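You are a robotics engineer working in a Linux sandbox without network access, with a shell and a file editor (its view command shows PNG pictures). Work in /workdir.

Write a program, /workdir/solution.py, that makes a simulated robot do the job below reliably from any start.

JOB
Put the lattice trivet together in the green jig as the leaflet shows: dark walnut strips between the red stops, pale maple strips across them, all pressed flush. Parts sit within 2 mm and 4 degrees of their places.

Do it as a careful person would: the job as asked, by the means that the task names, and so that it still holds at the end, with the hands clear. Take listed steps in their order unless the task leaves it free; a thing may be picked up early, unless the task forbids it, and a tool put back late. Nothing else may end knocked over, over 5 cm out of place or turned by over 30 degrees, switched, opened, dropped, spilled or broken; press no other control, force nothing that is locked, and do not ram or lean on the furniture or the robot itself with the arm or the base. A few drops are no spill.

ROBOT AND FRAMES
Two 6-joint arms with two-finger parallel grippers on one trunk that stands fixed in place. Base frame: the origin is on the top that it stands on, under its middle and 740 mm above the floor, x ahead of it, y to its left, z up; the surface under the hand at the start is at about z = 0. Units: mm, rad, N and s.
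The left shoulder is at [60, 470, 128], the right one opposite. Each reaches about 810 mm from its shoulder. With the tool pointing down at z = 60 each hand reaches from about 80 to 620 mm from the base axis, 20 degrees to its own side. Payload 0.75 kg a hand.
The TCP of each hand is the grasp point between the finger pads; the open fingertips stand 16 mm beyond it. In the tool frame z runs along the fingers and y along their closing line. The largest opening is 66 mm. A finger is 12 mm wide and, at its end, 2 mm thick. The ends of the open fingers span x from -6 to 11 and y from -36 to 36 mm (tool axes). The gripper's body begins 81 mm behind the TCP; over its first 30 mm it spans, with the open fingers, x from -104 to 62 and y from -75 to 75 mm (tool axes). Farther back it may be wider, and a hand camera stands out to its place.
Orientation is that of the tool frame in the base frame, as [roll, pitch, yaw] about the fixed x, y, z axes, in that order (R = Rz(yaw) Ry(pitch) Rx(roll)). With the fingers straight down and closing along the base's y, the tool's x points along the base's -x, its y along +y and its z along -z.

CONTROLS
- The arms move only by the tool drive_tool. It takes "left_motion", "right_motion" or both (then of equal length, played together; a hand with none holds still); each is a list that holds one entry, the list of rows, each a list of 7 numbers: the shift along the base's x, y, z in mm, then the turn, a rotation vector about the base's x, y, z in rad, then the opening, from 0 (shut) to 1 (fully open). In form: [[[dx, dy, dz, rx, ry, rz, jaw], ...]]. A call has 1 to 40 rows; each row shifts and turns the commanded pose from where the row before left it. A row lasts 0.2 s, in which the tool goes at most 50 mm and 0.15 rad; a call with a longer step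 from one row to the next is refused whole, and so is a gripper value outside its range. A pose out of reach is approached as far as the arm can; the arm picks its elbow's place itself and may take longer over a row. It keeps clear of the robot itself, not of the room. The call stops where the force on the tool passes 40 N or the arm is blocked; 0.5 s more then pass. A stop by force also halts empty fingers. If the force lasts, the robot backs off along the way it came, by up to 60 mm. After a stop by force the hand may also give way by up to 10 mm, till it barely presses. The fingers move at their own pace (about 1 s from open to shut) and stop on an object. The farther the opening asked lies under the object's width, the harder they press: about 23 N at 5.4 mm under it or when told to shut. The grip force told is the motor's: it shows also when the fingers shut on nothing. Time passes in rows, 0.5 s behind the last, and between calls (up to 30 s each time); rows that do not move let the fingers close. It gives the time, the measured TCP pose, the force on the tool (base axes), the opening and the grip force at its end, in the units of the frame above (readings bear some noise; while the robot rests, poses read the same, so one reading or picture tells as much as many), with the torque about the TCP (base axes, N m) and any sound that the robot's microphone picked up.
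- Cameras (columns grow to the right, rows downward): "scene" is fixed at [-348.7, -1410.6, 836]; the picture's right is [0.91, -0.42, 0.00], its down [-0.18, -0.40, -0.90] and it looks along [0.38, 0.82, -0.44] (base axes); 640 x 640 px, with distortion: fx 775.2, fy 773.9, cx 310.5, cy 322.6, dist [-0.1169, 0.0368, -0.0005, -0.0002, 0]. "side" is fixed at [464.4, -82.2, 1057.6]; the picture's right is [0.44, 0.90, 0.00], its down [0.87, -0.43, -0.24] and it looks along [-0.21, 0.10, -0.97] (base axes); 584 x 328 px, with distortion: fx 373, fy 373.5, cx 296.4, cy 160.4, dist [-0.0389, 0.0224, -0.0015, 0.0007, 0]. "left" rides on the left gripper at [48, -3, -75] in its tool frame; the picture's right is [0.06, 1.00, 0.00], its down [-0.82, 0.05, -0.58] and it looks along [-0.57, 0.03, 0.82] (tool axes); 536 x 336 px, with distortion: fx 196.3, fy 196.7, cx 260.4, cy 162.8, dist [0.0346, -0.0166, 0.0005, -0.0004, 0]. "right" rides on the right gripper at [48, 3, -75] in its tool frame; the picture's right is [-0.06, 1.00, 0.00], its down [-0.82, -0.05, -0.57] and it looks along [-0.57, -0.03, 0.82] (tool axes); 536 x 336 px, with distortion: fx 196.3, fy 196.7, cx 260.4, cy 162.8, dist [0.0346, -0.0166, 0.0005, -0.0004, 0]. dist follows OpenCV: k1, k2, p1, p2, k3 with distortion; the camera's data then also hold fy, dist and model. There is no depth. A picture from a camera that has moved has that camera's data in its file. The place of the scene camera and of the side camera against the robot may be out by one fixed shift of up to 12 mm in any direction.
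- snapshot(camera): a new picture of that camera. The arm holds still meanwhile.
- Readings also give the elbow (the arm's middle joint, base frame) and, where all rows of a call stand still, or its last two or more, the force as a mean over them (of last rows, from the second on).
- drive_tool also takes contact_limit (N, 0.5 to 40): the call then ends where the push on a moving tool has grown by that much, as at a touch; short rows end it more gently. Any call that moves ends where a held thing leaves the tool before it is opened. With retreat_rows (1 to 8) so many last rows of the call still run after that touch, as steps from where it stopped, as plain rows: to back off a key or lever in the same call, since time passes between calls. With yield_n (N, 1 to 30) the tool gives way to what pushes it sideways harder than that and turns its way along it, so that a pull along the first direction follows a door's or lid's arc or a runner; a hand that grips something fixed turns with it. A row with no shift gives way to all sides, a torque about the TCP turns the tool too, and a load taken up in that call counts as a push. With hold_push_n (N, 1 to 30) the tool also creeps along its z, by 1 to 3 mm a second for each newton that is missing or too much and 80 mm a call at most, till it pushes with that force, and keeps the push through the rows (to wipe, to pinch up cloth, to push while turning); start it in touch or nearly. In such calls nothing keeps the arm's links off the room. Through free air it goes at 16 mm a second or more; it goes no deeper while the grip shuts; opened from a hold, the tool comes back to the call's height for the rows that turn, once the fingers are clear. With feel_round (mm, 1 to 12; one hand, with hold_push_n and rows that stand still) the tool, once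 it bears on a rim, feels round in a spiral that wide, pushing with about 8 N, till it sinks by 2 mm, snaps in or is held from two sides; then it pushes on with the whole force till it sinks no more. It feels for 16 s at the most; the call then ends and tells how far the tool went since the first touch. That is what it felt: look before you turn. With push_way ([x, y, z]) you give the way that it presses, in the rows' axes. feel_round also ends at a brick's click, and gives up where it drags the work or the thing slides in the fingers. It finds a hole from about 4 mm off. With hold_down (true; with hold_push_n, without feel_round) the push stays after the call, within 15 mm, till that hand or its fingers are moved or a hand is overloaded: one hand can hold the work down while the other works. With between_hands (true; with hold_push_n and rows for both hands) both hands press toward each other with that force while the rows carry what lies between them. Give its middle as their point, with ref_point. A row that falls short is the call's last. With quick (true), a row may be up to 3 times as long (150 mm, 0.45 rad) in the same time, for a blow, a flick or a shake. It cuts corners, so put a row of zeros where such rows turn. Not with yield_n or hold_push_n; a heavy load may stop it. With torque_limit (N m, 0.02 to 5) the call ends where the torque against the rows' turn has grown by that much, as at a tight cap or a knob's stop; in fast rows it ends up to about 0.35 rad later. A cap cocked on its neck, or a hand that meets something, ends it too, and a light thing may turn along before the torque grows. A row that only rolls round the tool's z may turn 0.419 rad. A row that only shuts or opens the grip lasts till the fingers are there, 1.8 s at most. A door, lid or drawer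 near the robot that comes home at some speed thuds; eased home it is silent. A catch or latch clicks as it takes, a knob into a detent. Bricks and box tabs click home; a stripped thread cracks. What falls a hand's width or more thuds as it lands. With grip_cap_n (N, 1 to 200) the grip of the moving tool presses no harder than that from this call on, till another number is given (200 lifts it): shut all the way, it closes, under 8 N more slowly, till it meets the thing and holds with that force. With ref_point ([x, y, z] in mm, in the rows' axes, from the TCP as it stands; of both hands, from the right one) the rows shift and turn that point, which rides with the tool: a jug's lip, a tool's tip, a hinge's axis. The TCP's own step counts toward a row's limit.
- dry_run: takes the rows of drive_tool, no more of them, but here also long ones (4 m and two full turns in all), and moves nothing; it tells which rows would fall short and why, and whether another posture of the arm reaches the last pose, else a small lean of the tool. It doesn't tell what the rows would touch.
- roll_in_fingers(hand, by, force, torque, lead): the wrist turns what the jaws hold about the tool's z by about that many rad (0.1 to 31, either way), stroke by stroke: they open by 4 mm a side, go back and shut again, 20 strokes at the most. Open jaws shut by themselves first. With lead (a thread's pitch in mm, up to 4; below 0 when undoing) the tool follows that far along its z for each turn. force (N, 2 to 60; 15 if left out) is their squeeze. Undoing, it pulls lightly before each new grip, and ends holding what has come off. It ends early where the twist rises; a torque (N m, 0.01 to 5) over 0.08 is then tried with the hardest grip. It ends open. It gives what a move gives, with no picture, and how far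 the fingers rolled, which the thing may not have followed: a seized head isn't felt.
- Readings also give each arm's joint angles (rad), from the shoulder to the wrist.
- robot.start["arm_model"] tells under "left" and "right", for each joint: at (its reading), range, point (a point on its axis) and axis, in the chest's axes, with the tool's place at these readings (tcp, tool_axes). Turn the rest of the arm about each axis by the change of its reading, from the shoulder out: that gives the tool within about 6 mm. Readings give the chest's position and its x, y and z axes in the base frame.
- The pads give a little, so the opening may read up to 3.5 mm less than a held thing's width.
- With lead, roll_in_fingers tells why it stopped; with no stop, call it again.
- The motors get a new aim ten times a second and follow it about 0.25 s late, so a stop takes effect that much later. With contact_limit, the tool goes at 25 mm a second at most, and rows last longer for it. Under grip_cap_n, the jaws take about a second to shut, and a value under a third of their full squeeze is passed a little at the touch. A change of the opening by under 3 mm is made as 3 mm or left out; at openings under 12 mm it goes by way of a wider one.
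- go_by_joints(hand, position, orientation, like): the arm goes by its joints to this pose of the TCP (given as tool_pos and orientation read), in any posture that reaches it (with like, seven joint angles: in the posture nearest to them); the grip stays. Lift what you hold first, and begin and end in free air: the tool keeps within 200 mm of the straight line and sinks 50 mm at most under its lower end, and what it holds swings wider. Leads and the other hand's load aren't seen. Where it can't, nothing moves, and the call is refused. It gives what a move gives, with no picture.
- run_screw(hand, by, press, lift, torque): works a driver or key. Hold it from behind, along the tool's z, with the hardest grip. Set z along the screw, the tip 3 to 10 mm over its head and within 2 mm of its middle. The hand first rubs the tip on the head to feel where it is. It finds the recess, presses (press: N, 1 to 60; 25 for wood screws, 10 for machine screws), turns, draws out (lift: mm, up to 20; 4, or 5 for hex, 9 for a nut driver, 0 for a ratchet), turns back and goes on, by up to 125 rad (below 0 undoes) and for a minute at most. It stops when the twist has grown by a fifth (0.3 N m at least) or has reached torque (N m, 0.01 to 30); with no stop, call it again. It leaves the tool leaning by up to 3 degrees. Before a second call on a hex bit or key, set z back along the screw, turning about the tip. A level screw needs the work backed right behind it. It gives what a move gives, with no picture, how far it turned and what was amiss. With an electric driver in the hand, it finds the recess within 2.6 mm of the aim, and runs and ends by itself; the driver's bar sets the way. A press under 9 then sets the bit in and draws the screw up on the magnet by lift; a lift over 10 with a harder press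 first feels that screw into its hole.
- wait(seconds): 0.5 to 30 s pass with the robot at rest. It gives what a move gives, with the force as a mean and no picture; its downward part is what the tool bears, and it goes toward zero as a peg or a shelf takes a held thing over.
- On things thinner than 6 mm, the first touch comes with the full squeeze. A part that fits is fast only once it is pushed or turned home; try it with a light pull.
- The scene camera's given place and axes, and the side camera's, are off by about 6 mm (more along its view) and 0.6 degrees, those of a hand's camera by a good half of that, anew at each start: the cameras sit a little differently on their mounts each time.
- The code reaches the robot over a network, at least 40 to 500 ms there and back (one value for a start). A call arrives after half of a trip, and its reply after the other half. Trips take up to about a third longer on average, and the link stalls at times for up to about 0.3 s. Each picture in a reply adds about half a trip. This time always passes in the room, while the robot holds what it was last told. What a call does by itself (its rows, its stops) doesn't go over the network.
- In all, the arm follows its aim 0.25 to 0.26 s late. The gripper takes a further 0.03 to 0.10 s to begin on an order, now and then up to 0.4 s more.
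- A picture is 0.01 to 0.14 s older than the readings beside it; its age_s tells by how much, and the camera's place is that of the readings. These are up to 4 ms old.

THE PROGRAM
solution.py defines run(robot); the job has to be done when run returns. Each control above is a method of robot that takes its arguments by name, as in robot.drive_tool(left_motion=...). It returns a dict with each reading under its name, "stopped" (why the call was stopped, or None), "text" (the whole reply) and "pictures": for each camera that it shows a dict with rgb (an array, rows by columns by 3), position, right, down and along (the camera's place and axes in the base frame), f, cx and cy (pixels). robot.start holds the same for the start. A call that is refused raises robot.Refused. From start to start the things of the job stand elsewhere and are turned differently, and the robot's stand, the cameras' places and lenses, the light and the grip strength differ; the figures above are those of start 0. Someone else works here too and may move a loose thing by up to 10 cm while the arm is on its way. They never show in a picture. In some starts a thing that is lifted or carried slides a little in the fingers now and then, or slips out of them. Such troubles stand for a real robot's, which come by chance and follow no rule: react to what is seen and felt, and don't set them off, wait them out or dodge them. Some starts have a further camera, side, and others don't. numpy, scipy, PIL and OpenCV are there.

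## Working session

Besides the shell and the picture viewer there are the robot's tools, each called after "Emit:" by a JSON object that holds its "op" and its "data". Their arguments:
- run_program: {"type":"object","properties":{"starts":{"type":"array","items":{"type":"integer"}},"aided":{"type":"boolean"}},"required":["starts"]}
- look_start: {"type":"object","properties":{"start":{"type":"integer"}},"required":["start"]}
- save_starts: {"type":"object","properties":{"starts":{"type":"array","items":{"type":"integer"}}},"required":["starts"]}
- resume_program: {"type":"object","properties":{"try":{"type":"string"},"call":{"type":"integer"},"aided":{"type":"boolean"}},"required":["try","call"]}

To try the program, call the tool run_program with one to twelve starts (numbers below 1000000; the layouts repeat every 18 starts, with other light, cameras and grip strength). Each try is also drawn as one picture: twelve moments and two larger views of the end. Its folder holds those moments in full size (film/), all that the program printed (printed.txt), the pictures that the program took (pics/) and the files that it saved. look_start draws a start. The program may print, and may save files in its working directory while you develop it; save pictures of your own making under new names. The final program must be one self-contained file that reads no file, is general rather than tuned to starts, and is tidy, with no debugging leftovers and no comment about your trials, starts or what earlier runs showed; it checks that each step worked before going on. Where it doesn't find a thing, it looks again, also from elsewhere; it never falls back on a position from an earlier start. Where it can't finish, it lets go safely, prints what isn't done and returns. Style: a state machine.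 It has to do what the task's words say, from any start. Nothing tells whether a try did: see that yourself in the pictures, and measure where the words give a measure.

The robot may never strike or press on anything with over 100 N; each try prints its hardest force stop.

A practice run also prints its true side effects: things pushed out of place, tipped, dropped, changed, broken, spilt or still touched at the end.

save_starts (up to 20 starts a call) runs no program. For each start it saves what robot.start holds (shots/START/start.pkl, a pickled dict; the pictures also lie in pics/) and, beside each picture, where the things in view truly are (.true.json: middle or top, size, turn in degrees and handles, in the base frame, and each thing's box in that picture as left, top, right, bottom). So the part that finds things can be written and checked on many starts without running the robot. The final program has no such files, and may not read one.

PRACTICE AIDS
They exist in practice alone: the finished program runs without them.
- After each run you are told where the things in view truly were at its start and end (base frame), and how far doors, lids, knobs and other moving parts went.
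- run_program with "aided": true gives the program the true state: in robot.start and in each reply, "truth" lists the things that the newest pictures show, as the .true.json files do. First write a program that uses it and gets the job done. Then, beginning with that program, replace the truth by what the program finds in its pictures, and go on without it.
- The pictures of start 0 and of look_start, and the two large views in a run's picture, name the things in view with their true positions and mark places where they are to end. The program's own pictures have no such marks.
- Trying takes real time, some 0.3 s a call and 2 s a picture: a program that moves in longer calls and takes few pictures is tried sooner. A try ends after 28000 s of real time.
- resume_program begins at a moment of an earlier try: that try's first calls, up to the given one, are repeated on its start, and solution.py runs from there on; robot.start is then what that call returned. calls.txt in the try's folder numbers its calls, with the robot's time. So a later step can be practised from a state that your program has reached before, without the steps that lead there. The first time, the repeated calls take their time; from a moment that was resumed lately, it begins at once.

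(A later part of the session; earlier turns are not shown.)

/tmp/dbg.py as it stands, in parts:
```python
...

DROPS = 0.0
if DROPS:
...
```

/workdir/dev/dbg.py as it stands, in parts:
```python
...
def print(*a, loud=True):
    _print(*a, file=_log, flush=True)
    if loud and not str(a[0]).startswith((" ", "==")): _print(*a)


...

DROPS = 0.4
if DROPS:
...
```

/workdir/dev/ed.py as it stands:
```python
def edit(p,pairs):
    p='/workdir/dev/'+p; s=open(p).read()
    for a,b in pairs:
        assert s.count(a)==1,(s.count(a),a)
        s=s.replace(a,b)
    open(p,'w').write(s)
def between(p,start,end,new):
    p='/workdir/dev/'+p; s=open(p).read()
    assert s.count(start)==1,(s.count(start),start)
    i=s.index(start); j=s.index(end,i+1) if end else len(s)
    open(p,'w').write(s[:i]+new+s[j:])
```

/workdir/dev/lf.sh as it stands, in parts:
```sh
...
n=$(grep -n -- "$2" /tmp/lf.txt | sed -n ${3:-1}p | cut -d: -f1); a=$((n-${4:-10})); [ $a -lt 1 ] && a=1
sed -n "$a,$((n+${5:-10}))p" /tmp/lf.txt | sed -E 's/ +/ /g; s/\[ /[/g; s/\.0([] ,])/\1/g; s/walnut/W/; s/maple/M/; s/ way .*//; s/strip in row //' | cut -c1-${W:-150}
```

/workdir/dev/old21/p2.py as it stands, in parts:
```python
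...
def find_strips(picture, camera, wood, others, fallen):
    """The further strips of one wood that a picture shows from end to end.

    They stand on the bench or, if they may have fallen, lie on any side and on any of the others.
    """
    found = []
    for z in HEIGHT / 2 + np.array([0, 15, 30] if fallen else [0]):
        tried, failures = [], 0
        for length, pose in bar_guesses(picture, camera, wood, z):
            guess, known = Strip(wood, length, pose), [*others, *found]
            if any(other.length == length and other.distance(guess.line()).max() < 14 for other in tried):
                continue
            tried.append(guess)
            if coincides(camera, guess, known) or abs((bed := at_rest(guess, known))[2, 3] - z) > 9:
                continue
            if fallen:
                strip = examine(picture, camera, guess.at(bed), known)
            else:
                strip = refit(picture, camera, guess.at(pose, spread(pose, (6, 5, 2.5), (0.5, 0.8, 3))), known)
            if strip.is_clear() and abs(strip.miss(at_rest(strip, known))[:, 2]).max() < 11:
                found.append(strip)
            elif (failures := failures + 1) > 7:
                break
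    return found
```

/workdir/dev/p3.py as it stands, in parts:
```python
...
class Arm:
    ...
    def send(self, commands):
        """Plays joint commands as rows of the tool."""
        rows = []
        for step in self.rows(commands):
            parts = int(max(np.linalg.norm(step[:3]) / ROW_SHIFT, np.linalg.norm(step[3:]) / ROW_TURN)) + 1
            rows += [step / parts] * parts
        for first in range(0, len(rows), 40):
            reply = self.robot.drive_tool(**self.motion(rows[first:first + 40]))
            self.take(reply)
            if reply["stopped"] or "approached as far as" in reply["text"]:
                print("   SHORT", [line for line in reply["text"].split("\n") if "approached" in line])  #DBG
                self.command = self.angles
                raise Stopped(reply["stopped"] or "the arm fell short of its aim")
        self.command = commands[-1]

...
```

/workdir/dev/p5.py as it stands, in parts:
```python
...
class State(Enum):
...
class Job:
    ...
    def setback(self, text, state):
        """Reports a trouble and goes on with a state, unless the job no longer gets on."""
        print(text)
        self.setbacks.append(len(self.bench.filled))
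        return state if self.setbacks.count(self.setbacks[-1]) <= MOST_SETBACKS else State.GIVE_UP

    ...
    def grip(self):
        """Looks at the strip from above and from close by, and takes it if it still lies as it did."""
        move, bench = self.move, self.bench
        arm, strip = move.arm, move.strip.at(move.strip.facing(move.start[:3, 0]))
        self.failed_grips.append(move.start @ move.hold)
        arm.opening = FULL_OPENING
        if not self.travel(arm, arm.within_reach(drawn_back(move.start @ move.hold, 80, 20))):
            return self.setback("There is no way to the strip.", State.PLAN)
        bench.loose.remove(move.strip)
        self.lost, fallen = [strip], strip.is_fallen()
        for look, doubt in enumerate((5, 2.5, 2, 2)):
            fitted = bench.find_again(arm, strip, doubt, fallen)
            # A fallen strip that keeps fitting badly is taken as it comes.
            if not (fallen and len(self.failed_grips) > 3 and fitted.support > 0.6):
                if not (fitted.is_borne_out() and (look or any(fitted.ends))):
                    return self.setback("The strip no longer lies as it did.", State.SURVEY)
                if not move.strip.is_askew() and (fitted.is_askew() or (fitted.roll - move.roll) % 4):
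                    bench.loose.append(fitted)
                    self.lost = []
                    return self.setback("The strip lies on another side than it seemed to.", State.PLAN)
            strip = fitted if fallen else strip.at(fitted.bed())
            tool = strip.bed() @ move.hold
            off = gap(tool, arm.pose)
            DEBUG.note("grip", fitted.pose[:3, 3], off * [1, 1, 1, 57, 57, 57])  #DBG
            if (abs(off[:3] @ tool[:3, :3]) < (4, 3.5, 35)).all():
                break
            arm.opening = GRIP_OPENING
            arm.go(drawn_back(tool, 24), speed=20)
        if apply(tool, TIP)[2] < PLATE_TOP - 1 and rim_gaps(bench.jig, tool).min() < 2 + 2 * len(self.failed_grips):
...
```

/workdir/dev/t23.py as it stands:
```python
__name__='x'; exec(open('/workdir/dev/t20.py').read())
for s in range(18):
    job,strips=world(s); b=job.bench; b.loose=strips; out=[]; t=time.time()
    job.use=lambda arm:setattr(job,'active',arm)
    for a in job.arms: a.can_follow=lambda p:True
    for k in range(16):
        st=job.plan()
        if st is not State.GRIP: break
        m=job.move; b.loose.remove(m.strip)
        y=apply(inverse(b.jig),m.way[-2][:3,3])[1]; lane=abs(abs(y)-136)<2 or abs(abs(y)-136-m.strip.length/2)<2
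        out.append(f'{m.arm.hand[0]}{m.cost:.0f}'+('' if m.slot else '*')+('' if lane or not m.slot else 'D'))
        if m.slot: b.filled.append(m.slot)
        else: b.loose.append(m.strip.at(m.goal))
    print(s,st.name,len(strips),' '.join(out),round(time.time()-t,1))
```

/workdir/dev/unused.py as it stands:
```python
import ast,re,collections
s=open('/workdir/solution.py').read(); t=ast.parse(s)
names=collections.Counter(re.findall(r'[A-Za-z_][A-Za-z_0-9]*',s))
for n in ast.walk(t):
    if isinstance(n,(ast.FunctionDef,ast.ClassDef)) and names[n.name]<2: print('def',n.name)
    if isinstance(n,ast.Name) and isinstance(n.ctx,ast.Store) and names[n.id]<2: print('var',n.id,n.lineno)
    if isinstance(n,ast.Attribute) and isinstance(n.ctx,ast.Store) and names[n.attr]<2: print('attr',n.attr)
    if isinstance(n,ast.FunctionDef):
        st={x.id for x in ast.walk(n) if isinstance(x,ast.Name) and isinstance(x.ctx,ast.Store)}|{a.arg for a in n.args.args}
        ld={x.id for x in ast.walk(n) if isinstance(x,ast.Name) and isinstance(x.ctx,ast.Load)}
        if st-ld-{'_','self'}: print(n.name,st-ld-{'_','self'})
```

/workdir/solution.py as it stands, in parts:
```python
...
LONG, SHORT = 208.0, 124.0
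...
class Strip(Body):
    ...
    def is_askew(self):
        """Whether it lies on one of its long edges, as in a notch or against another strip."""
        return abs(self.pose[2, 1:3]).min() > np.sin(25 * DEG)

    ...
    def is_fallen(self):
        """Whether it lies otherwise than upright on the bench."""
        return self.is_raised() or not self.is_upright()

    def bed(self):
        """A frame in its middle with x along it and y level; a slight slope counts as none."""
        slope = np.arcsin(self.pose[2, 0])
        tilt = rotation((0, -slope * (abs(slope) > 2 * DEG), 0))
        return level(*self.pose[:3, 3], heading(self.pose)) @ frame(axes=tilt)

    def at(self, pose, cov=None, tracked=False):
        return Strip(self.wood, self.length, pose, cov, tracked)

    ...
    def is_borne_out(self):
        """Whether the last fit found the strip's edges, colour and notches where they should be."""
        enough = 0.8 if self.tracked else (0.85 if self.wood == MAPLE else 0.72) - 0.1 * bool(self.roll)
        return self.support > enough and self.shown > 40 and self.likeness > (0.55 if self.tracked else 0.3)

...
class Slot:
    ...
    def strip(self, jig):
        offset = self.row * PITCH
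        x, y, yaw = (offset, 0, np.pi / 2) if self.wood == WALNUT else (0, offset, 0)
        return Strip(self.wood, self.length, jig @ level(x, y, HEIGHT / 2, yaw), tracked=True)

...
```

```bash
cd /workdir; grep -B22 "short maple strip in row -2 is not" runs/031_start214/log.txt | grep "pressed\|pushed\|down\|==\|slot\|check" | cut -c1-150 | head -30; for r in 209 216 218 207; do echo == $r; grep -B3 "no longer lies" runs/031_start$r/log.txt | grep "  grip [wm]" | sed -E 's/ +/ /g; s/\[ /[/g; s/\.0([] ,])/\1/g; s/walnut/W/; s/maple/M/; s/ like / l /; s/ sup / s /; s/truth/T/' | cut -c1-125; done
```

```text
       slot4-1 maple 208.0 [ 371.2 -166.8   20.5] -0.8 sup 1.0 108 roll 0 like 0.95 [1, 1] truth 208.0 [371.0, -162.0, 21.0] 0.0 tilt 0 [12.0, 30.0]
   check long maple strip in row -1 [ 0.   0.  -1.1  0.  -0.1  0.1]
       slot4+0 maple 208.0 [ 371.9 -124.7   20.8] -0.7 sup 1.0 52 roll 0 like 0.83 [0, 1] truth 208.0 [371.0, -120.0, 21.0] 0.0 tilt 0 [12.0, 30.0]
   check long maple strip in row +0 [ 0.2  0.1 -0.3  0.2  0.1 -0. ]
       slot4+1 maple 208.0 [372.2 -82.9  20.9] -0.7 sup 0.96 28 roll 0 like 0.97 [0, 1] truth 208.0 [370.0, -78.0, 21.0] 0.0 tilt 0 [12.0, 30.0]
   check long maple strip in row +1 [ 0.  -0.  -0.3  0.  -0.   0.1]
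== PLAN t=5249.8 pic=390
== SURVEY t=5249.8 pic=390
       slot4-2 maple 124.0 [ 370.7 -208.8   23.9] -0.9 sup 0.95 119 roll 0 like 0.93 [0, 1] truth 124.0 [367.0, -204.0, 30.0] 0.0 tilt 0 [21.0, 39.0]
== PLAN t=5251.8 pic=391
== PRESS t=5251.8 pic=391
   pressed [0.1 0.8 6.3] F [ 0.9  0.8 14.1]
   pressed [0.1 0.8 6.1] F [-1.  -2.2 19.4]
   pressed [0.8 0.3 5.8] F [ 1.3  1.9 15.3]
   pressed [0.8 0.3 5.5] F [-3.8 -2.9 20.1]
== PLAN t=5273.6 pic=393
== SURVEY t=5273.6 pic=393
       slot4-2 maple 124.0 [ 370.7 -208.2   23.7] -0.9 sup 0.95 119 roll 0 like 0.96 [0, 1] truth 124.0 [368.0, -203.0, 30.0] 0.0 tilt 0 [21.0, 39.0]
== PLAN t=5275.8 pic=394
== PRESS t=5275.8 pic=394
   pressed [-0.1 -0.1  6.8] F [-0.7 -1.4 15.5]
   pressed [-0.1 -0.1  6.6] F [-3.3 -3.  23.2]
   pressed [0.4 0.4 5.7] F [ 1.6  0.6 17.2]
   pressed [0.5 0.4 5.4] F [ 2.3  1.9 25.3]
== 209
 grip W 208 [320.3 97.9 14.3] -1.8 s 0.79 205 roll 1 l 1 [1, 0] T 208 [319, 96, 9] -1 tilt 0 [0, 18]
 grip W 208 [279.3 178.4 7.1] 0.1 s 0.8 221 roll 90 l 0.96 [1, 1] T 208 [276, 179, 7] -180 tilt 90 [0, 14]
 grip W 208 [279.1 178.1 7.3] 179.4 s 0.71 207 roll -94 l 0.99 [1, 1] T 208 [276, 179, 7] -180 tilt 90 [0, 14]
 grip W 208 [279.1 178.6 7. ] 0.1 s 0.8 215 roll 90 l 0.97 [1, 1] T 208 [276, 179, 7] -180 tilt 90 [0, 14]
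 grip W 124 [408.2 -87. 40.4] 89.9 s 0.44 147 roll 89 l 0.82 [1, 1] T 124 [414, -70, 21] -82 tilt 0 [12, 30]
== 216
 grip W 208 [335.6 -3.2 22.3] 83.8 s 1 185 roll 90 l 0.98 [0, 0] T 208 [342, -4, 23] -96 tilt 90 [16, 30]
 grip W 208 [346.9 -5.5 22. ] 95 s 0.94 170 roll -91 l 0.98 [0, 0] T 208 [353, -7, 23] -85 tilt 90 [16, 30]
 grip W 208 [120.8 -133.8 7.7] -92.3 s 0.72 221 roll 89 l 0.99 [1, 1] T 208 [126, -134, 7] -92 tilt 90 [0, 14]
 grip W 208 [120.5 -133.3 7.2] -92.6 s 0.76 227 roll 89 l 0.99 [1, 1] T 208 [126, -134, 7] -92 tilt 90 [0, 14]
 grip W 208 [120.9 -134. 6.8] -92.4 s 0.71 221 roll 89 l 0.99 [1, 1] T 208 [126, -134, 7] -92 tilt 90 [0, 14]
 grip W 124 [280.8 -21.4 23. ] -89.4 s 0.95 118 roll 0 l 0.93 [0, 0] T 124 [287, -6, 24] -89 tilt 3 [12, 36]
 grip W 124 [281.2 -16.5 19.9] -89.3 s 0.97 115 roll 1 l 0.91 [0, 0] T 124 [287, -6, 24] -89 tilt 3 [12, 36]
== 218
 grip W 124 [184.6 130.2 31. ] -82.7 s 0.72 128 roll -2 l 0.93 [1, 0] T 124 [182, 133, 17] -82 tilt 8 [0, 35]
 grip W 124 [187.6 117.8 20. ] -81.8 s 0.78 125 roll -16 l 0.33 [1, 0] T 124 [182, 133, 17] -82 tilt 8 [0, 35]
 grip W 124 [187.9 135.5 21. ] -81.8 s 0.74 133 roll -41 l 0.57 [1, 1] T 124 [182, 133, 17] -82 tilt 8 [0, 35]
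== 207
 grip W 124 [339.2 144.5 9. ] 2.4 s 0 116 roll 0 l 0 [0, 0] T 124 [336, 119, 9] 5 tilt 0 [0, 18]
 grip W 124 [165.6 46.7 9. ] 90.6 s 0.13 119 roll 0 l 0 [0, 0] T 124 [180, 130, 9] -90 tilt 0 [0, 18]
```

```bash
cd /workdir; python - <<'EOF'
exec(open('/workdir/dev/ed.py').read())
between('p5.py','            # A fallen strip that keeps fitting badly is taken as it comes.','            strip = fitted if fallen else strip.at(fitted.bed())','''            if fallen:
                found = fitted.is_borne_out() or fitted.support > 0.6 and (insist or fitted.likeness > 0.9)
            else:
                found = fitted.is_borne_out() and (look or any(fitted.ends))
            if not found:
                return self.setback("The strip no longer lies as it did.", State.SURVEY)
            if not (insist or move.strip.is_askew()) and (fitted.is_askew() or (fitted.roll - move.roll) % 4):
                bench.loose.append(fitted)
                self.lost = []
                return self.setback("The strip lies on another side than it seemed to.", State.PLAN)
''')
edit('p5.py',[('''        self.lost, fallen = [strip], strip.is_fallen()
''','''        self.lost, fallen = [strip], strip.is_fallen()
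        insist = len(self.failed_grips) > 3     # a fallen strip that keeps fitting badly is taken as it comes
''')])
edit('p3.py',[('''                print("   SHORT", [line for line in reply["text"].split("\\n") if "approached" in line])  #DBG
''','')])
edit('dbg.py',[('DROPS = 0.4','DROPS = 0.0')])
EOF
sed -n '/    def grip(self)/,/    def shove/p' dev/p5.py; dev/build.sh final; awk 'length>120' solution.py | wc -l; python dev/unused.py; export OMP_NUM_THREADS=1; time python dev/t23.py | tail -20 | cut -c1-150
```

```text
    def grip(self):
        """Looks at the strip from above and from close by, and takes it if it still lies as it did."""
        move, bench = self.move, self.bench
        arm, strip = move.arm, move.strip.at(move.strip.facing(move.start[:3, 0]))
        self.failed_grips.append(move.start @ move.hold)
        arm.opening = FULL_OPENING
        if not self.travel(arm, arm.within_reach(drawn_back(move.start @ move.hold, 80, 20))):
            return self.setback("There is no way to the strip.", State.PLAN)
        bench.loose.remove(move.strip)
        self.lost, fallen = [strip], strip.is_fallen()
        insist = len(self.failed_grips) > 3     # a fallen strip that keeps fitting badly is taken as it comes
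        for look, doubt in enumerate((5, 2.5, 2, 2)):
            fitted = bench.find_again(arm, strip, doubt, fallen)
            if fallen:
                found = fitted.is_borne_out() or fitted.support > 0.6 and (insist or fitted.likeness > 0.9)
            else:
                found = fitted.is_borne_out() and (look or any(fitted.ends))
            if not found:
                return self.setback("The strip no longer lies as it did.", State.SURVEY)
            if not (insist or move.strip.is_askew()) and (fitted.is_askew() or (fitted.roll - move.roll) % 4):
                bench.loose.append(fitted)
                self.lost = []
                return self.setback("The strip lies on another side than it seemed to.", State.PLAN)
            strip = fitted if fallen else strip.at(fitted.bed())
            tool = strip.bed() @ move.hold
            off = gap(tool, arm.pose)
            DEBUG.note("grip", fitted.pose[:3, 3], off * [1, 1, 1, 57, 57, 57])  #DBG
            if (abs(off[:3] @ tool[:3, :3]) < (4, 3.5, 35)).all():
                break
            arm.opening = GRIP_OPENING
            arm.go(drawn_back(tool, 24), speed=20)
        if apply(tool, TIP)[2] < PLATE_TOP - 1 and rim_gaps(bench.jig, tool).min() < 2 + 2 * len(self.failed_grips):
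            self.move = replace(move, start=strip.bed())
            return State.SHOVE
        for _ in range(2):
            arm.go(tool, speed=8)
            if abs(gap(tool, arm.pose)[2]) < 2:
                break
        arm.set_opening(0)
        DEBUG.note("width", arm.width, gap(tool, arm.pose) * [1, 1, 1, 57, 57, 57])  #DBG
        if not self.is_holding():
            self.let_go()
            return self.setback("The fingers did not close on the strip as they should.", State.SURVEY)
        self.held = strip.at(inverse(raised(move.hold, arm.pose[2, 3] - tool[2, 3])))
        self.lost, self.failed_grips = [], []
        if bench.is_on_jig(strip):
            self.doubt_lattice()
        return State.CARRY

    def shove(self):
1838 ../solution.py
0
def __str__
def survey
def shove
def seat
def recover
def give_up
def finish
0 FINISH 0 l1 l3 l4 l2 l11 r1 r2 r6 r1 r14* l2 4.1
1 FINISH 0 l2 l2 l4 l2 l12 r1 r2 r6 r1 r12* l2 3.7
2 FINISH 0 l1 l2 l2 l1 l4 r1 r2 r5 r1 r9 2.8
3 FINISH 0 r7D l8 l9* r5 l10* r2D l12* r6 r1 r2 r5 r1 r4 5.1
4 FINISH 0 r2D l9* r4 l9* r5 r9 l9* r5 r1 r1 r2 r1 r3 4.5
5 FINISH 0 l1 l2 l3 l1 l8 r2 r7 r11* l3 r2 r12* l3 4.3
6 FINISH 0 l2 l3 l3 l2 l8 r1 r3 r5 r1 r3 2.4
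7 FINISH 0 l1 l2 l3 l1 l8 r2 r7 r10* l5 r2 r11* l3 4.3
8 FINISH 0 l2 l2 l3 l1 l8 r2 r8 r10* l4 r1 r11* l3 4.0
9 FINISH 0 l2 l4 l5 l4 l12* r5 r1 r5 r6 r1 r5 2.9
10 FINISH 0 l4 l4 l6 l5 l10* r5 r1 r3 r5 r1 r2 3.3
11 FINISH 0 l2 l4 l4 l4 l12* r5 r1 r5 r5 r1 r5 3.2
12 FINISH 0 l2 l4 l4 l4 l12* r5 r1 r1 r4 r1 r5 2.9
13 FINISH 0 l1 l2 l3 l2 l9 r1 r1 r4 r1 r12* l2 3.4
14 FINISH 0 l2 l3 l5 l3 l11* r5 r1 r2 r4 r1 r9 3.4
15 FINISH 0 l2 l3 l3 l2 l8 r1 r4 r4 r1 r6 3.0
16 FINISH 0 r4D l10* r6D l10* r6 l8* r2D l10* r5 r1 r2 r2 r1 r4 5.6
17 FINISH 0 l1 l1 l2 l1 l11 r1 r1 r4 r1 r11 3.6
real	1m21.199s
user	1m20.439s
sys	0m0.882s
```

Emit:
{"op": "run_program", "data": {"starts": [300,301,302,303,304,305,306,307,308,309,310,311]}}

```text
start 300: the program ran to its end; ended at 741 s after 471 calls; force stops 0; side effects: none; picture: runs/032_start300/film.png
truly, at the start (base frame, mm): long walnut strip middle [315.0, 89.0, 9.0], turned -2.0 degrees; long walnut strip middle [233.0, 198.0, 9.0], turned 0.0 degrees; long walnut strip middle [302.0, 238.0, 9.0], turned 4.0 degrees; short walnut strip middle [305.0, 132.0, 9.0], turned -4.0 degrees; short walnut strip middle [399.0, 294.0, 9.0], turned 168.0 degrees; long maple strip middle [327.0, -241.0, 9.0], turned 5.0 degrees; long maple strip middle [348.0, -316.0, 9.0], turned 180.0 degrees; long maple strip middle [267.0, -374.0, 9.0], turned -8.0 degrees; short maple strip middle [300.0, -281.0, 9.0], turned -1.0 degrees; short maple strip middle [353.0, -464.0, 9.0], turned -42.0 degrees; leaflet middle [575.0, -37.0, 133.0], turned -89.0 degrees; buffing cloth middle [340.0, 465.0, 21.0], its own corners [[351.0, 462.0, 1.0], [363.0, 539.0, 1.0], [267.0, 479.0, 1.0], [305.0, 345.0, 10.0]], 19% lying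 open
truly, at the end (base frame, mm): long walnut strip middle [363.0, -70.0, 21.0], turned -90.0 degrees; long walnut strip middle [279.0, -70.0, 21.0], turned -90.0 degrees; long walnut strip middle [321.0, -70.0, 21.0], turned -90.0 degrees; short walnut strip middle [237.0, -70.0, 21.0], turned -90.0 degrees; short walnut strip middle [405.0, -70.0, 21.0], turned 90.0 degrees; long maple strip middle [321.0, -112.0, 21.0], turned 0.0 degrees; long maple strip middle [321.0, -70.0, 21.0], turned -180.0 degrees; long maple strip middle [321.0, -28.0, 21.0], turned 0.0 degrees; short maple strip middle [321.0, -154.0, 21.0], turned 0.0 degrees; short maple strip middle [321.0, 14.0, 21.0], turned 0.0 degrees; buffing cloth middle [340.0, 465.0, 21.0], its own corners [[351.0, 462.0, 1.0], [363.0, 539.0, 1.0], [267.0, 479.0, 1.0], [305.0, 345.0, 10.0]], 19% lying open; tread board middle [196.0, -786.0, 9.0], turned -1.0 degrees
The strip has shifted in the fingers.
CARRY: stopped in row 8 (right hand): the held thing left the tool; the commanded pose is now the measured one
All ten strips lie flush in their places.

start 301: the program ran to its end; ended at 1096 s after 555 calls; force stops 0; side effects: none; picture: runs/032_start301/film.png
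truly, at the start (base frame, mm): long walnut strip middle [338.0, 143.0, 9.0], turned -8.0 degrees; long walnut strip middle [265.0, 232.0, 9.0], turned -4.0 degrees; long walnut strip middle [368.0, 283.0, 9.0], turned 5.0 degrees; short walnut strip middle [300.0, 191.0, 9.0], turned -1.0 degrees; short walnut strip middle [230.0, 362.0, 9.0], turned 32.0 degrees; long maple strip middle [316.0, -188.0, 9.0], turned 5.0 degrees; long maple strip middle [311.0, -278.0, 9.0], turned -5.0 degrees; long maple strip middle [302.0, -333.0, 9.0], turned 2.0 degrees; short maple strip middle [331.0, -235.0, 9.0], turned 3.0 degrees; short maple strip middle [315.0, -381.0, 9.0], turned -15.0 degrees; leaflet middle [566.0, -76.0, 133.0], turned -88.0 degrees; buffing cloth middle [340.0, 515.0, 21.0], its own corners [[351.0, 512.0, 1.0], [363.0, 589.0, 1.0], [266.0, 529.0, 1.0], [305.0, 395.0, 10.0]], 19% lying open
truly, at the end (base frame, mm): long walnut strip middle [321.0, -20.0, 21.0], turned -90.0 degrees; long walnut strip middle [279.0, -20.0, 21.0], turned -90.0 degrees; long walnut strip middle [363.0, -20.0, 21.0], turned -90.0 degrees; short walnut strip middle [237.0, -20.0, 21.0], turned -90.0 degrees; short walnut strip middle [405.0, -20.0, 21.0], turned 90.0 degrees; long maple strip middle [321.0, -62.0, 21.0], turned 0.0 degrees; long maple strip middle [321.0, -20.0, 21.0], turned 0.0 degrees; long maple strip middle [321.0, 22.0, 21.0], turned 0.0 degrees; short maple strip middle [321.0, -104.0, 21.0], turned 0.0 degrees; short maple strip middle [320.0, 65.0, 21.0], turned -180.0 degrees; buffing cloth middle [340.0, 515.0, 21.0], its own corners [[351.0, 512.0, 1.0], [363.0, 589.0, 1.0], [266.0, 529.0, 1.0], [305.0, 395.0, 10.0]], 19% lying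 open; tread board middle [196.0, -736.0, 9.0], turned 0.0 degrees
SEAT: stopped in row 5 (left hand): the held thing left the tool; the commanded pose is now the measured one
CARRY: stopped in row 25 (left hand): the held thing left the tool; the commanded pose is now the measured one
The strip no longer lies as it did.
The strip no longer lies as it did.
All ten strips lie flush in their places.

start 302: the program ran to its end; ended at 732 s after 474 calls; force stops 0; side effects: none; picture: runs/032_start302/film.png
truly, at the start (base frame, mm): long walnut strip middle [195.0, 92.0, 9.0], turned 2.0 degrees; long walnut strip middle [342.0, 182.0, 9.0], turned -3.0 degrees; long walnut strip middle [289.0, 221.0, 9.0], turned 0.0 degrees; short walnut strip middle [222.0, 137.0, 9.0], turned -8.0 degrees; short walnut strip middle [250.0, 300.0, 9.0], turned 162.0 degrees; long maple strip middle [311.0, -228.0, 9.0], turned 0.0 degrees; long maple strip middle [232.0, -335.0, 9.0], turned -1.0 degrees; long maple strip middle [328.0, -403.0, 9.0], turned -2.0 degrees; short maple strip middle [317.0, -300.0, 9.0], turned 3.0 degrees; short maple strip middle [231.0, -520.0, 9.0], turned 77.0 degrees; leaflet middle [563.0, -172.0, 133.0], turned -89.0 degrees; buffing cloth middle [340.0, 465.0, 21.0], its own corners [[351.0, 462.0, 1.0], [363.0, 539.0, 1.0], [266.0, 479.0, 1.0], [305.0, 345.0, 10.0]], 19% lying open
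truly, at the end (base frame, mm): long walnut strip middle [363.0, -70.0, 21.0], turned -90.0 degrees; long walnut strip middle [321.0, -70.0, 21.0], turned -90.0 degrees; long walnut strip middle [279.0, -70.0, 21.0], turned -90.0 degrees; short walnut strip middle [237.0, -70.0, 21.0], turned -90.0 degrees; short walnut strip middle [405.0, -70.0, 21.0], turned 90.0 degrees; long maple strip middle [321.0, -112.0, 21.0], turned 0.0 degrees; long maple strip middle [320.0, -28.0, 21.0], turned 0.0 degrees; long maple strip middle [321.0, -70.0, 21.0], turned 0.0 degrees; short maple strip middle [321.0, -154.0, 21.0], turned 0.0 degrees; short maple strip middle [320.0, 14.0, 21.0], turned -180.0 degrees; buffing cloth middle [340.0, 465.0, 21.0], its own corners [[351.0, 462.0, 1.0], [363.0, 539.0, 1.0], [266.0, 479.0, 1.0], [305.0, 345.0, 10.0]], 19% lying open; leaflet middle [563.0, -172.0, 133.0], turned -89.0 degrees; tread board middle [196.0, -786.0, 9.0], turned 0.0 degrees; cork rubbing block middle [466.0, 810.0, 25.0], turned -70.0 degrees
All ten strips lie flush in their places.

start 303: the program ran to its end; ended at 731 s after 478 calls; force stops 0; side effects: none; picture: runs/032_start303/film.png
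truly, at the start (base frame, mm): long walnut strip middle [189.0, 81.0, 9.0], turned 5.0 degrees; long walnut strip middle [234.0, 191.0, 9.0], turned -1.0 degrees; long walnut strip middle [219.0, 229.0, 9.0], turned 2.0 degrees; short walnut strip middle [278.0, 125.0, 9.0], turned 2.0 degrees; short walnut strip middle [300.0, 295.0, 9.0], turned 32.0 degrees; long maple strip middle [206.0, -222.0, 9.0], turned -2.0 degrees; long maple strip middle [175.0, -317.0, 9.0], turned -2.0 degrees; long maple strip middle [260.0, -356.0, 9.0], turned 0.0 degrees; short maple strip middle [326.0, -268.0, 9.0], turned 7.0 degrees; short maple strip middle [246.0, -446.0, 9.0], turned -114.0 degrees; leaflet middle [530.0, -95.0, 133.0], turned -90.0 degrees; buffing cloth middle [290.0, 465.0, 21.0], its own corners [[301.0, 462.0, 1.0], [313.0, 539.0, 1.0], [217.0, 479.0, 1.0], [255.0, 345.0, 10.0]], 19% lying open
truly, at the end (base frame, mm): long walnut strip middle [313.0, -70.0, 21.0], turned -90.0 degrees; long walnut strip middle [229.0, -70.0, 21.0], turned -90.0 degrees; long walnut strip middle [271.0, -70.0, 21.0], turned -90.0 degrees; short walnut strip middle [186.0, -70.0, 21.0], turned -90.0 degrees; short walnut strip middle [355.0, -70.0, 21.0], turned -90.0 degrees; long maple strip middle [271.0, -112.0, 21.0], turned 0.0 degrees; long maple strip middle [271.0, -28.0, 21.0], turned 180.0 degrees; long maple strip middle [271.0, -70.0, 21.0], turned 0.0 degrees; short maple strip middle [271.0, -154.0, 21.0], turned 0.0 degrees; short maple strip middle [270.0, 14.0, 21.0], turned 180.0 degrees; buffing cloth middle [290.0, 465.0, 21.0], its own corners [[301.0, 462.0, 1.0], [313.0, 539.0, 1.0], [217.0, 479.0, 1.0], [255.0, 345.0, 10.0]], 19% lying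 open; tread board middle [146.0, -786.0, 9.0], turned -1.0 degrees; cork rubbing block middle [416.0, 810.0, 25.0], turned -70.0 degrees; leaflet middle [530.0, -95.0, 133.0], turned -90.0 degrees
All ten strips lie flush in their places.

start 304: the program ran to its end; ended at 1013 s after 707 calls; force stops 0; side effects: none; picture: runs/032_start304/film.png
truly, at the start (base frame, mm): long walnut strip middle [317.0, 37.0, 9.0], turned 8.0 degrees; long walnut strip middle [380.0, 133.0, 9.0], turned 3.0 degrees; long walnut strip middle [355.0, 185.0, 9.0], turned -3.0 degrees; short walnut strip middle [292.0, 87.0, 9.0], turned 2.0 degrees; short walnut strip middle [284.0, 255.0, 9.0], turned 15.0 degrees; long maple strip middle [348.0, -288.0, 9.0], turned 1.0 degrees; long maple strip middle [475.0, -381.0, 9.0], turned 2.0 degrees; long maple strip middle [348.0, -434.0, 9.0], turned 11.0 degrees; short maple strip middle [303.0, -336.0, 9.0], turned -2.0 degrees; short maple strip middle [486.0, -545.0, 9.0], turned 7.0 degrees; leaflet middle [623.0, -54.0, 133.0], turned -92.0 degrees; buffing cloth middle [390.0, 415.0, 21.0], its own corners [[401.0, 412.0, 1.0], [413.0, 489.0, 1.0], [316.0, 429.0, 1.0], [355.0, 295.0, 10.0]], 19% lying open
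truly, at the end (base frame, mm): long walnut strip middle [329.0, -120.0, 21.0], turned 90.0 degrees; long walnut strip middle [371.0, -120.0, 21.0], turned -90.0 degrees; long walnut strip middle [413.0, -120.0, 21.0], turned -90.0 degrees; short walnut strip middle [287.0, -120.0, 21.0], turned -90.0 degrees; short walnut strip middle [455.0, -120.0, 21.0], turned -90.0 degrees; long maple strip middle [371.0, -162.0, 21.0], turned 0.0 degrees; long maple strip middle [371.0, -78.0, 21.0], turned 0.0 degrees; long maple strip middle [371.0, -120.0, 21.0], turned 0.0 degrees; short maple strip middle [371.0, -204.0, 21.0], turned 0.0 degrees; short maple strip middle [371.0, -36.0, 21.0], turned 0.0 degrees; buffing cloth middle [390.0, 415.0, 21.0], its own corners [[401.0, 412.0, 1.0], [413.0, 489.0, 1.0], [316.0, 429.0, 1.0], [355.0, 295.0, 10.0]], 19% lying open; tread board middle [246.0, -836.0, 9.0], turned 0.0 degrees
The strip no longer lies as it did.
The strip has shifted in the fingers.
The short walnut strip in row +2 is not in its place.
The strip has shifted in the fingers.
The strip has shifted in the fingers.
All ten strips lie flush in their places.

start 305: the program ran to its end; ended at 573 s after 401 calls; force stops 0; side effects: none; picture: runs/032_start305/film.png
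truly, at the start (base frame, mm): long walnut strip middle [290.0, 150.0, 9.0], turned -5.0 degrees; long walnut strip middle [261.0, 229.0, 9.0], turned -3.0 degrees; long walnut strip middle [242.0, 275.0, 9.0], turned -6.0 degrees; short walnut strip middle [250.0, 191.0, 9.0], turned -1.0 degrees; short walnut strip middle [173.0, 376.0, 9.0], turned 7.0 degrees; long maple strip middle [249.0, -184.0, 9.0], turned 5.0 degrees; long maple strip middle [223.0, -268.0, 9.0], turned -1.0 degrees; long maple strip middle [268.0, -326.0, 9.0], turned -4.0 degrees; short maple strip middle [224.0, -226.0, 9.0], turned -1.0 degrees; short maple strip middle [295.0, -433.0, 9.0], turned 125.0 degrees; leaflet middle [520.0, -13.0, 133.0], turned -86.0 degrees; buffing cloth middle [290.0, 515.0, 21.0], its own corners [[301.0, 512.0, 1.0], [313.0, 589.0, 1.0], [217.0, 529.0, 1.0], [255.0, 395.0, 10.0]], 19% lying open
truly, at the end (base frame, mm): long walnut strip middle [313.0, -20.0, 21.0], turned -90.0 degrees; long walnut strip middle [271.0, -20.0, 21.0], turned -90.0 degrees; long walnut strip middle [229.0, -20.0, 21.0], turned -90.0 degrees; short walnut strip middle [187.0, -20.0, 21.0], turned -90.0 degrees; short walnut strip middle [355.0, -20.0, 21.0], turned 90.0 degrees; long maple strip middle [271.0, -62.0, 21.0], turned 0.0 degrees; long maple strip middle [271.0, -20.0, 21.0], turned 0.0 degrees; long maple strip middle [271.0, 22.0, 21.0], turned 0.0 degrees; short maple strip middle [271.0, -104.0, 21.0], turned 0.0 degrees; short maple strip middle [270.0, 64.0, 21.0], turned 180.0 degrees; buffing cloth middle [290.0, 515.0, 21.0], its own corners [[301.0, 512.0, 1.0], [313.0, 589.0, 1.0], [217.0, 529.0, 1.0], [255.0, 395.0, 10.0]], 19% lying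 open; tread board middle [146.0, -736.0, 9.0], turned -1.0 degrees
The strip no longer lies as it did.
All ten strips lie flush in their places.

start 306: the program ran to its end; ended at 866 s after 622 calls; force stops 0; side effects: none; picture: runs/032_start306/film.png
truly, at the start (base frame, mm): long walnut strip middle [330.0, 139.0, 9.0], turned 0.0 degrees; long walnut strip middle [330.0, 232.0, 9.0], turned 5.0 degrees; long walnut strip middle [351.0, 292.0, 9.0], turned -1.0 degrees; short walnut strip middle [324.0, 174.0, 9.0], turned -3.0 degrees; short walnut strip middle [354.0, 354.0, 9.0], turned -9.0 degrees; long maple strip middle [328.0, -174.0, 9.0], turned 1.0 degrees; long maple strip middle [368.0, -265.0, 9.0], turned 5.0 degrees; long maple strip middle [314.0, -329.0, 9.0], turned 2.0 degrees; short maple strip middle [250.0, -223.0, 9.0], turned -180.0 degrees; short maple strip middle [253.0, -429.0, 9.0], turned 129.0 degrees; leaflet middle [616.0, 21.0, 133.0], turned -86.0 degrees; buffing cloth middle [390.0, 515.0, 21.0], its own corners [[401.0, 512.0, 1.0], [413.0, 589.0, 1.0], [316.0, 529.0, 1.0], [355.0, 395.0, 10.0]], 19% lying open
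truly, at the end (base frame, mm): long walnut strip middle [413.0, -19.0, 21.0], turned -90.0 degrees; long walnut strip middle [329.0, -19.0, 21.0], turned -90.0 degrees; long walnut strip middle [371.0, -19.0, 21.0], turned -90.0 degrees; short walnut strip middle [287.0, -20.0, 21.0], turned -90.0 degrees; short walnut strip middle [455.0, -20.0, 21.0], turned -90.0 degrees; long maple strip middle [371.0, -62.0, 21.0], turned 0.0 degrees; long maple strip middle [371.0, -20.0, 21.0], turned 0.0 degrees; long maple strip middle [371.0, 22.0, 21.0], turned 0.0 degrees; short maple strip middle [371.0, -104.0, 21.0], turned -180.0 degrees; short maple strip middle [370.0, 65.0, 21.0], turned 0.0 degrees; buffing cloth middle [390.0, 515.0, 21.0], its own corners [[401.0, 512.0, 1.0], [413.0, 589.0, 1.0], [316.0, 529.0, 1.0], [355.0, 395.0, 10.0]], 19% lying open; tread board middle [246.0, -736.0, 9.0], turned 0.0 degrees
The strip has shifted in the fingers.
The strip has shifted in the fingers.
The short walnut strip in row +2 is not in its place.
The strip no longer lies as it did.
All ten strips lie flush in their places.

start 307: the program ran to its end; ended at 1036 s after 576 calls; force stops 0; side effects: none; picture: runs/032_start307/film.png
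truly, at the start (base frame, mm): long walnut strip middle [412.0, 144.0, 9.0], turned 1.0 degrees; long walnut strip middle [402.0, 230.0, 9.0], turned 2.0 degrees; long walnut strip middle [338.0, 289.0, 9.0], turned -2.0 degrees; short walnut strip middle [324.0, 179.0, 9.0], turned -2.0 degrees; short walnut strip middle [428.0, 343.0, 9.0], turned 11.0 degrees; long maple strip middle [231.0, -164.0, 9.0], turned -10.0 degrees; long maple strip middle [371.0, -288.0, 9.0], turned 0.0 degrees; long maple strip middle [359.0, -321.0, 9.0], turned 0.0 degrees; short maple strip middle [427.0, -186.0, 9.0], turned -11.0 degrees; short maple strip middle [269.0, -394.0, 9.0], turned 4.0 degrees; leaflet middle [631.0, -2.0, 133.0], turned -89.0 degrees; buffing cloth middle [390.0, 515.0, 21.0], its own corners [[401.0, 512.0, 1.0], [413.0, 589.0, 1.0], [316.0, 529.0, 1.0], [355.0, 395.0, 10.0]], 19% lying open
truly, at the end (base frame, mm): long walnut strip middle [413.0, -19.0, 21.0], turned -90.0 degrees; long walnut strip middle [371.0, -20.0, 21.0], turned -90.0 degrees; long walnut strip middle [329.0, -20.0, 21.0], turned -90.0 degrees; short walnut strip middle [287.0, -20.0, 21.0], turned -90.0 degrees; short walnut strip middle [455.0, -20.0, 21.0], turned -90.0 degrees; long maple strip middle [371.0, -20.0, 21.0], turned 0.0 degrees; long maple strip middle [371.0, -62.0, 21.0], turned 0.0 degrees; long maple strip middle [371.0, 22.0, 21.0], turned 0.0 degrees; short maple strip middle [371.0, -104.0, 21.0], turned 0.0 degrees; short maple strip middle [370.0, 65.0, 21.0], turned -180.0 degrees; buffing cloth middle [390.0, 515.0, 21.0], its own corners [[401.0, 512.0, 1.0], [413.0, 589.0, 1.0], [316.0, 529.0, 1.0], [355.0, 395.0, 10.0]], 19% lying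 open; tread board middle [246.0, -736.0, 9.0], turned 0.0 degrees
CARRY: stopped in row 7 (left hand): the held thing left the tool; the commanded pose is now the measured one
The strip has shifted in the fingers.
The short walnut strip in row +2 is not in its place.
All ten strips lie flush in their places.

start 308: the program ran to its end; ended at 1610 s after 984 calls; force stops 0; side effects: none; picture: runs/032_start308/film.png
truly, at the start (base frame, mm): long walnut strip middle [188.0, 138.0, 9.0], turned 10.0 degrees; long walnut strip middle [276.0, 240.0, 9.0], turned -5.0 degrees; long walnut strip middle [226.0, 282.0, 9.0], turned -1.0 degrees; short walnut strip middle [212.0, 198.0, 9.0], turned 1.0 degrees; short walnut strip middle [304.0, 324.0, 9.0], turned 11.0 degrees; long maple strip middle [143.0, -183.0, 9.0], turned -10.0 degrees; long maple strip middle [267.0, -279.0, 9.0], turned 0.0 degrees; long maple strip middle [208.0, -340.0, 9.0], turned 0.0 degrees; short maple strip middle [175.0, -237.0, 9.0], turned -6.0 degrees; short maple strip middle [340.0, -470.0, 9.0], turned -120.0 degrees; leaflet middle [517.0, 42.0, 133.0], turned -86.0 degrees; buffing cloth middle [290.0, 515.0, 21.0], its own corners [[301.0, 512.0, 1.0], [313.0, 589.0, 1.0], [217.0, 529.0, 1.0], [255.0, 395.0, 10.0]], 19% lying open
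truly, at the end (base frame, mm): long walnut strip middle [313.0, -20.0, 21.0], turned -90.0 degrees; long walnut strip middle [271.0, -20.0, 21.0], turned -90.0 degrees; long walnut strip middle [229.0, -20.0, 21.0], turned -90.0 degrees; short walnut strip middle [187.0, -20.0, 21.0], turned -90.0 degrees; short walnut strip middle [355.0, -20.0, 21.0], turned -90.0 degrees; long maple strip middle [271.0, -62.0, 21.0], turned 0.0 degrees; long maple strip middle [271.0, -20.0, 21.0], turned 0.0 degrees; long maple strip middle [271.0, 22.0, 21.0], turned -180.0 degrees; short maple strip middle [271.0, 64.0, 21.0], turned 0.0 degrees; short maple strip middle [271.0, -105.0, 21.0], turned -180.0 degrees; buffing cloth middle [290.0, 515.0, 21.0], its own corners [[301.0, 512.0, 1.0], [313.0, 589.0, 1.0], [217.0, 529.0, 1.0], [255.0, 395.0, 10.0]], 19% lying open; tread board middle [146.0, -736.0, 9.0], turned -1.0 degrees
The long maple strip in row -1 does not go in.
The long maple strip in row -1 does not go in.
The long maple strip in row -1 does not go in.
The long maple strip in row -1 does not go in.
The long maple strip in row -1 does not go in.
The strip no longer lies as it did.
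The strip has shifted in the fingers.
The strip no longer lies as it did.
All ten strips lie flush in their places.

start 309: the program ran to its end; ended at 783 s after 541 calls; force stops 0; side effects: none; picture: runs/032_start309/film.png
truly, at the start (base frame, mm): long walnut strip middle [366.0, 39.0, 9.0], turned 0.0 degrees; long walnut strip middle [403.0, 137.0, 9.0], turned -1.0 degrees; long walnut strip middle [333.0, 191.0, 9.0], turned 3.0 degrees; short walnut strip middle [393.0, 89.0, 9.0], turned -6.0 degrees; short walnut strip middle [478.0, 258.0, 9.0], turned -1.0 degrees; long maple strip middle [301.0, -275.0, 9.0], turned -11.0 degrees; long maple strip middle [344.0, -386.0, 9.0], turned -2.0 degrees; long maple strip middle [407.0, -451.0, 9.0], turned -12.0 degrees; short maple strip middle [302.0, -347.0, 9.0], turned 2.0 degrees; short maple strip middle [417.0, -584.0, 9.0], turned -143.0 degrees; buffing cloth middle [390.0, 415.0, 21.0], its own corners [[401.0, 412.0, 1.0], [413.0, 489.0, 1.0], [317.0, 429.0, 1.0], [355.0, 295.0, 10.0]], 19% lying open; leaflet middle [622.0, -125.0, 133.0], turned -90.0 degrees
truly, at the end (base frame, mm): long walnut strip middle [371.0, -120.0, 21.0], turned 90.0 degrees; long walnut strip middle [329.0, -120.0, 21.0], turned -90.0 degrees; long walnut strip middle [413.0, -120.0, 21.0], turned -90.0 degrees; short walnut strip middle [287.0, -120.0, 21.0], turned -90.0 degrees; short walnut strip middle [455.0, -120.0, 21.0], turned -90.0 degrees; long maple strip middle [371.0, -162.0, 21.0], turned 0.0 degrees; long maple strip middle [371.0, -120.0, 21.0], turned 0.0 degrees; long maple strip middle [370.0, -78.0, 21.0], turned 0.0 degrees; short maple strip middle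 [371.0, -204.0, 21.0], turned 0.0 degrees; short maple strip middle [370.0, -36.0, 21.0], turned 180.0 degrees; buffing cloth middle [390.0, 415.0, 21.0], its own corners [[401.0, 412.0, 1.0], [413.0, 489.0, 1.0], [317.0, 429.0, 1.0], [355.0, 295.0, 10.0]], 19% lying open; cork rubbing block middle [516.0, 760.0, 25.0], turned -70.0 degrees; tread board middle [246.0, -836.0, 9.0], turned -1.0 degrees
The strip no longer lies as it did.
CARRY: stopped in row 7 (right hand): the held thing left the tool; the commanded pose is now the measured one
CARRY: stopped in row 8 (left hand): the held thing left the tool; the commanded pose is now the measured one
All ten strips lie flush in their places.

start 310: the program ran to its end; ended at 820 s after 460 calls; force stops 0; side effects: none; picture: runs/032_start310/film.png
truly, at the start (base frame, mm): long walnut strip middle [321.0, -7.0, 9.0], turned 6.0 degrees; long walnut strip middle [352.0, 98.0, 9.0], turned -2.0 degrees; long walnut strip middle [359.0, 131.0, 9.0], turned 0.0 degrees; short walnut strip middle [392.0, 34.0, 9.0], turned 0.0 degrees; short walnut strip middle [245.0, 170.0, 9.0], turned -3.0 degrees; long maple strip middle [308.0, -328.0, 9.0], turned -11.0 degrees; long maple strip middle [394.0, -433.0, 9.0], turned 1.0 degrees; long maple strip middle [391.0, -493.0, 9.0], turned 13.0 degrees; short maple strip middle [392.0, -384.0, 9.0], turned -5.0 degrees; short maple strip middle [363.0, -616.0, 9.0], turned -5.0 degrees; leaflet middle [619.0, -159.0, 133.0], turned -94.0 degrees; buffing cloth middle [390.0, 365.0, 21.0], its own corners [[401.0, 362.0, 1.0], [413.0, 439.0, 1.0], [316.0, 379.0, 1.0], [355.0, 245.0, 10.0]], 19% lying open
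truly, at the end (base frame, mm): long walnut strip middle [329.0, -170.0, 21.0], turned 90.0 degrees; long walnut strip middle [371.0, -170.0, 21.0], turned 90.0 degrees; long walnut strip middle [413.0, -170.0, 21.0], turned 90.0 degrees; short walnut strip middle [455.0, -170.0, 21.0], turned 90.0 degrees; short walnut strip middle [287.0, -170.0, 21.0], turned -90.0 degrees; long maple strip middle [371.0, -212.0, 21.0], turned 0.0 degrees; long maple strip middle [371.0, -170.0, 21.0], turned 0.0 degrees; long maple strip middle [371.0, -128.0, 21.0], turned 0.0 degrees; short maple strip middle [371.0, -254.0, 21.0], turned 0.0 degrees; short maple strip middle [370.0, -86.0, 21.0], turned 0.0 degrees; buffing cloth middle [390.0, 365.0, 21.0], its own corners [[401.0, 362.0, 1.0], [413.0, 439.0, 1.0], [316.0, 379.0, 1.0], [355.0, 245.0, 10.0]], 19% lying open; cork rubbing block middle [516.0, 710.0, 25.0], turned -70.0 degrees; wax pot middle [341.0, 825.0, 27.0], turned -90.0 degrees; tung oil bottle middle [461.0, 830.0, 47.0], turned -90.0 degrees; leaflet middle [619.0, -159.0, 133.0], turned -94.0 degrees
The strip no longer lies as it did.
All ten strips lie flush in their places.

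start 311: the program ran to its end; ended at 1271 s after 865 calls; force stops 0; side effects: none; picture: runs/032_start311/film.png
truly, at the start (base frame, mm): long walnut strip middle [384.0, 206.0, 9.0], turned 177.0 degrees; long walnut strip middle [360.0, 293.0, 9.0], turned 1.0 degrees; long walnut strip middle [428.0, 348.0, 9.0], turned 0.0 degrees; short walnut strip middle [334.0, 257.0, 9.0], turned -4.0 degrees; short walnut strip middle [433.0, 434.0, 9.0], turned 10.0 degrees; long maple strip middle [367.0, -134.0, 9.0], turned 0.0 degrees; long maple strip middle [381.0, -220.0, 9.0], turned -4.0 degrees; long maple strip middle [348.0, -301.0, 9.0], turned -4.0 degrees; short maple strip middle [457.0, -181.0, 9.0], turned 0.0 degrees; short maple strip middle [363.0, -406.0, 9.0], turned -24.0 degrees; leaflet middle [627.0, 73.0, 133.0], turned -91.0 degrees; buffing cloth middle [390.0, 565.0, 21.0], its own corners [[401.0, 562.0, 1.0], [413.0, 639.0, 1.0], [317.0, 579.0, 1.0], [355.0, 445.0, 10.0]], 19% lying open
truly, at the end (base frame, mm): long walnut strip middle [329.0, 30.0, 21.0], turned 90.0 degrees; long walnut strip middle [371.0, 30.0, 21.0], turned -90.0 degrees; long walnut strip middle [413.0, 30.0, 21.0], turned -90.0 degrees; short walnut strip middle [287.0, 30.0, 21.0], turned -90.0 degrees; short walnut strip middle [455.0, 30.0, 21.0], turned -90.0 degrees; long maple strip middle [371.0, -12.0, 21.0], turned 0.0 degrees; long maple strip middle [371.0, 72.0, 21.0], turned -180.0 degrees; long maple strip middle [371.0, 30.0, 21.0], turned -180.0 degrees; short maple strip middle [371.0, -54.0, 21.0], turned 0.0 degrees; short maple strip middle [371.0, 114.0, 21.0], turned 180.0 degrees; buffing cloth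 middle [390.0, 565.0, 21.0], its own corners [[401.0, 562.0, 1.0], [413.0, 639.0, 1.0], [317.0, 579.0, 1.0], [355.0, 445.0, 10.0]], 19% lying open; tread board middle [246.0, -686.0, 9.0], turned -1.0 degrees; leg board middle [301.0, -855.0, 60.0], turned -92.0 degrees
CARRY: stopped in row 7 (left hand): the held thing left the tool; the commanded pose is now the measured one
The long maple strip in row -1 does not go in.
The short walnut strip in row +2 is not in its place.
The long maple strip in row -1 is not in its place.
The long maple strip in row -1 is not in its place.
CARRY: stopped in row 5 (right hand): the held thing left the tool; the commanded pose is now the measured one
The short walnut strip in row -2 is not in its place.
The strip has shifted in the fingers.
The strip has shifted in the fingers.
All ten strips lie flush in their places.
```

```bash
cd /workdir; mkdir -p dev/v32; cp dev/p?.py dev/dbg.py dev/v32/; cp solution.py dev/v32/solution.py; ls runs/032_start308 | head; ls runs/032_start308/pics | wc -l; head -5 runs/032_start308/calls.txt | cut -c1-200; grep -l "row +2 is not in its place" runs/02[67]*/printed.txt | wc -l; grep -h "not in its place\|not go in" runs/02[67]*/printed.txt | sort | uniq -c
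```

```text
calls.txt
film
film.png
pics
printed.txt
solution.py
430
1 2.2 s go_by_joints
2 5.1 s go_by_joints
3 5.5 s dry_run
4 9.7 s drive_tool
5 10.1 s snapshot
4
      1 The long walnut strip in row -1 is not in its place.
      1 The short maple strip in row +2 does not go in.
      6 The short walnut strip in row +2 is not in its place.
```

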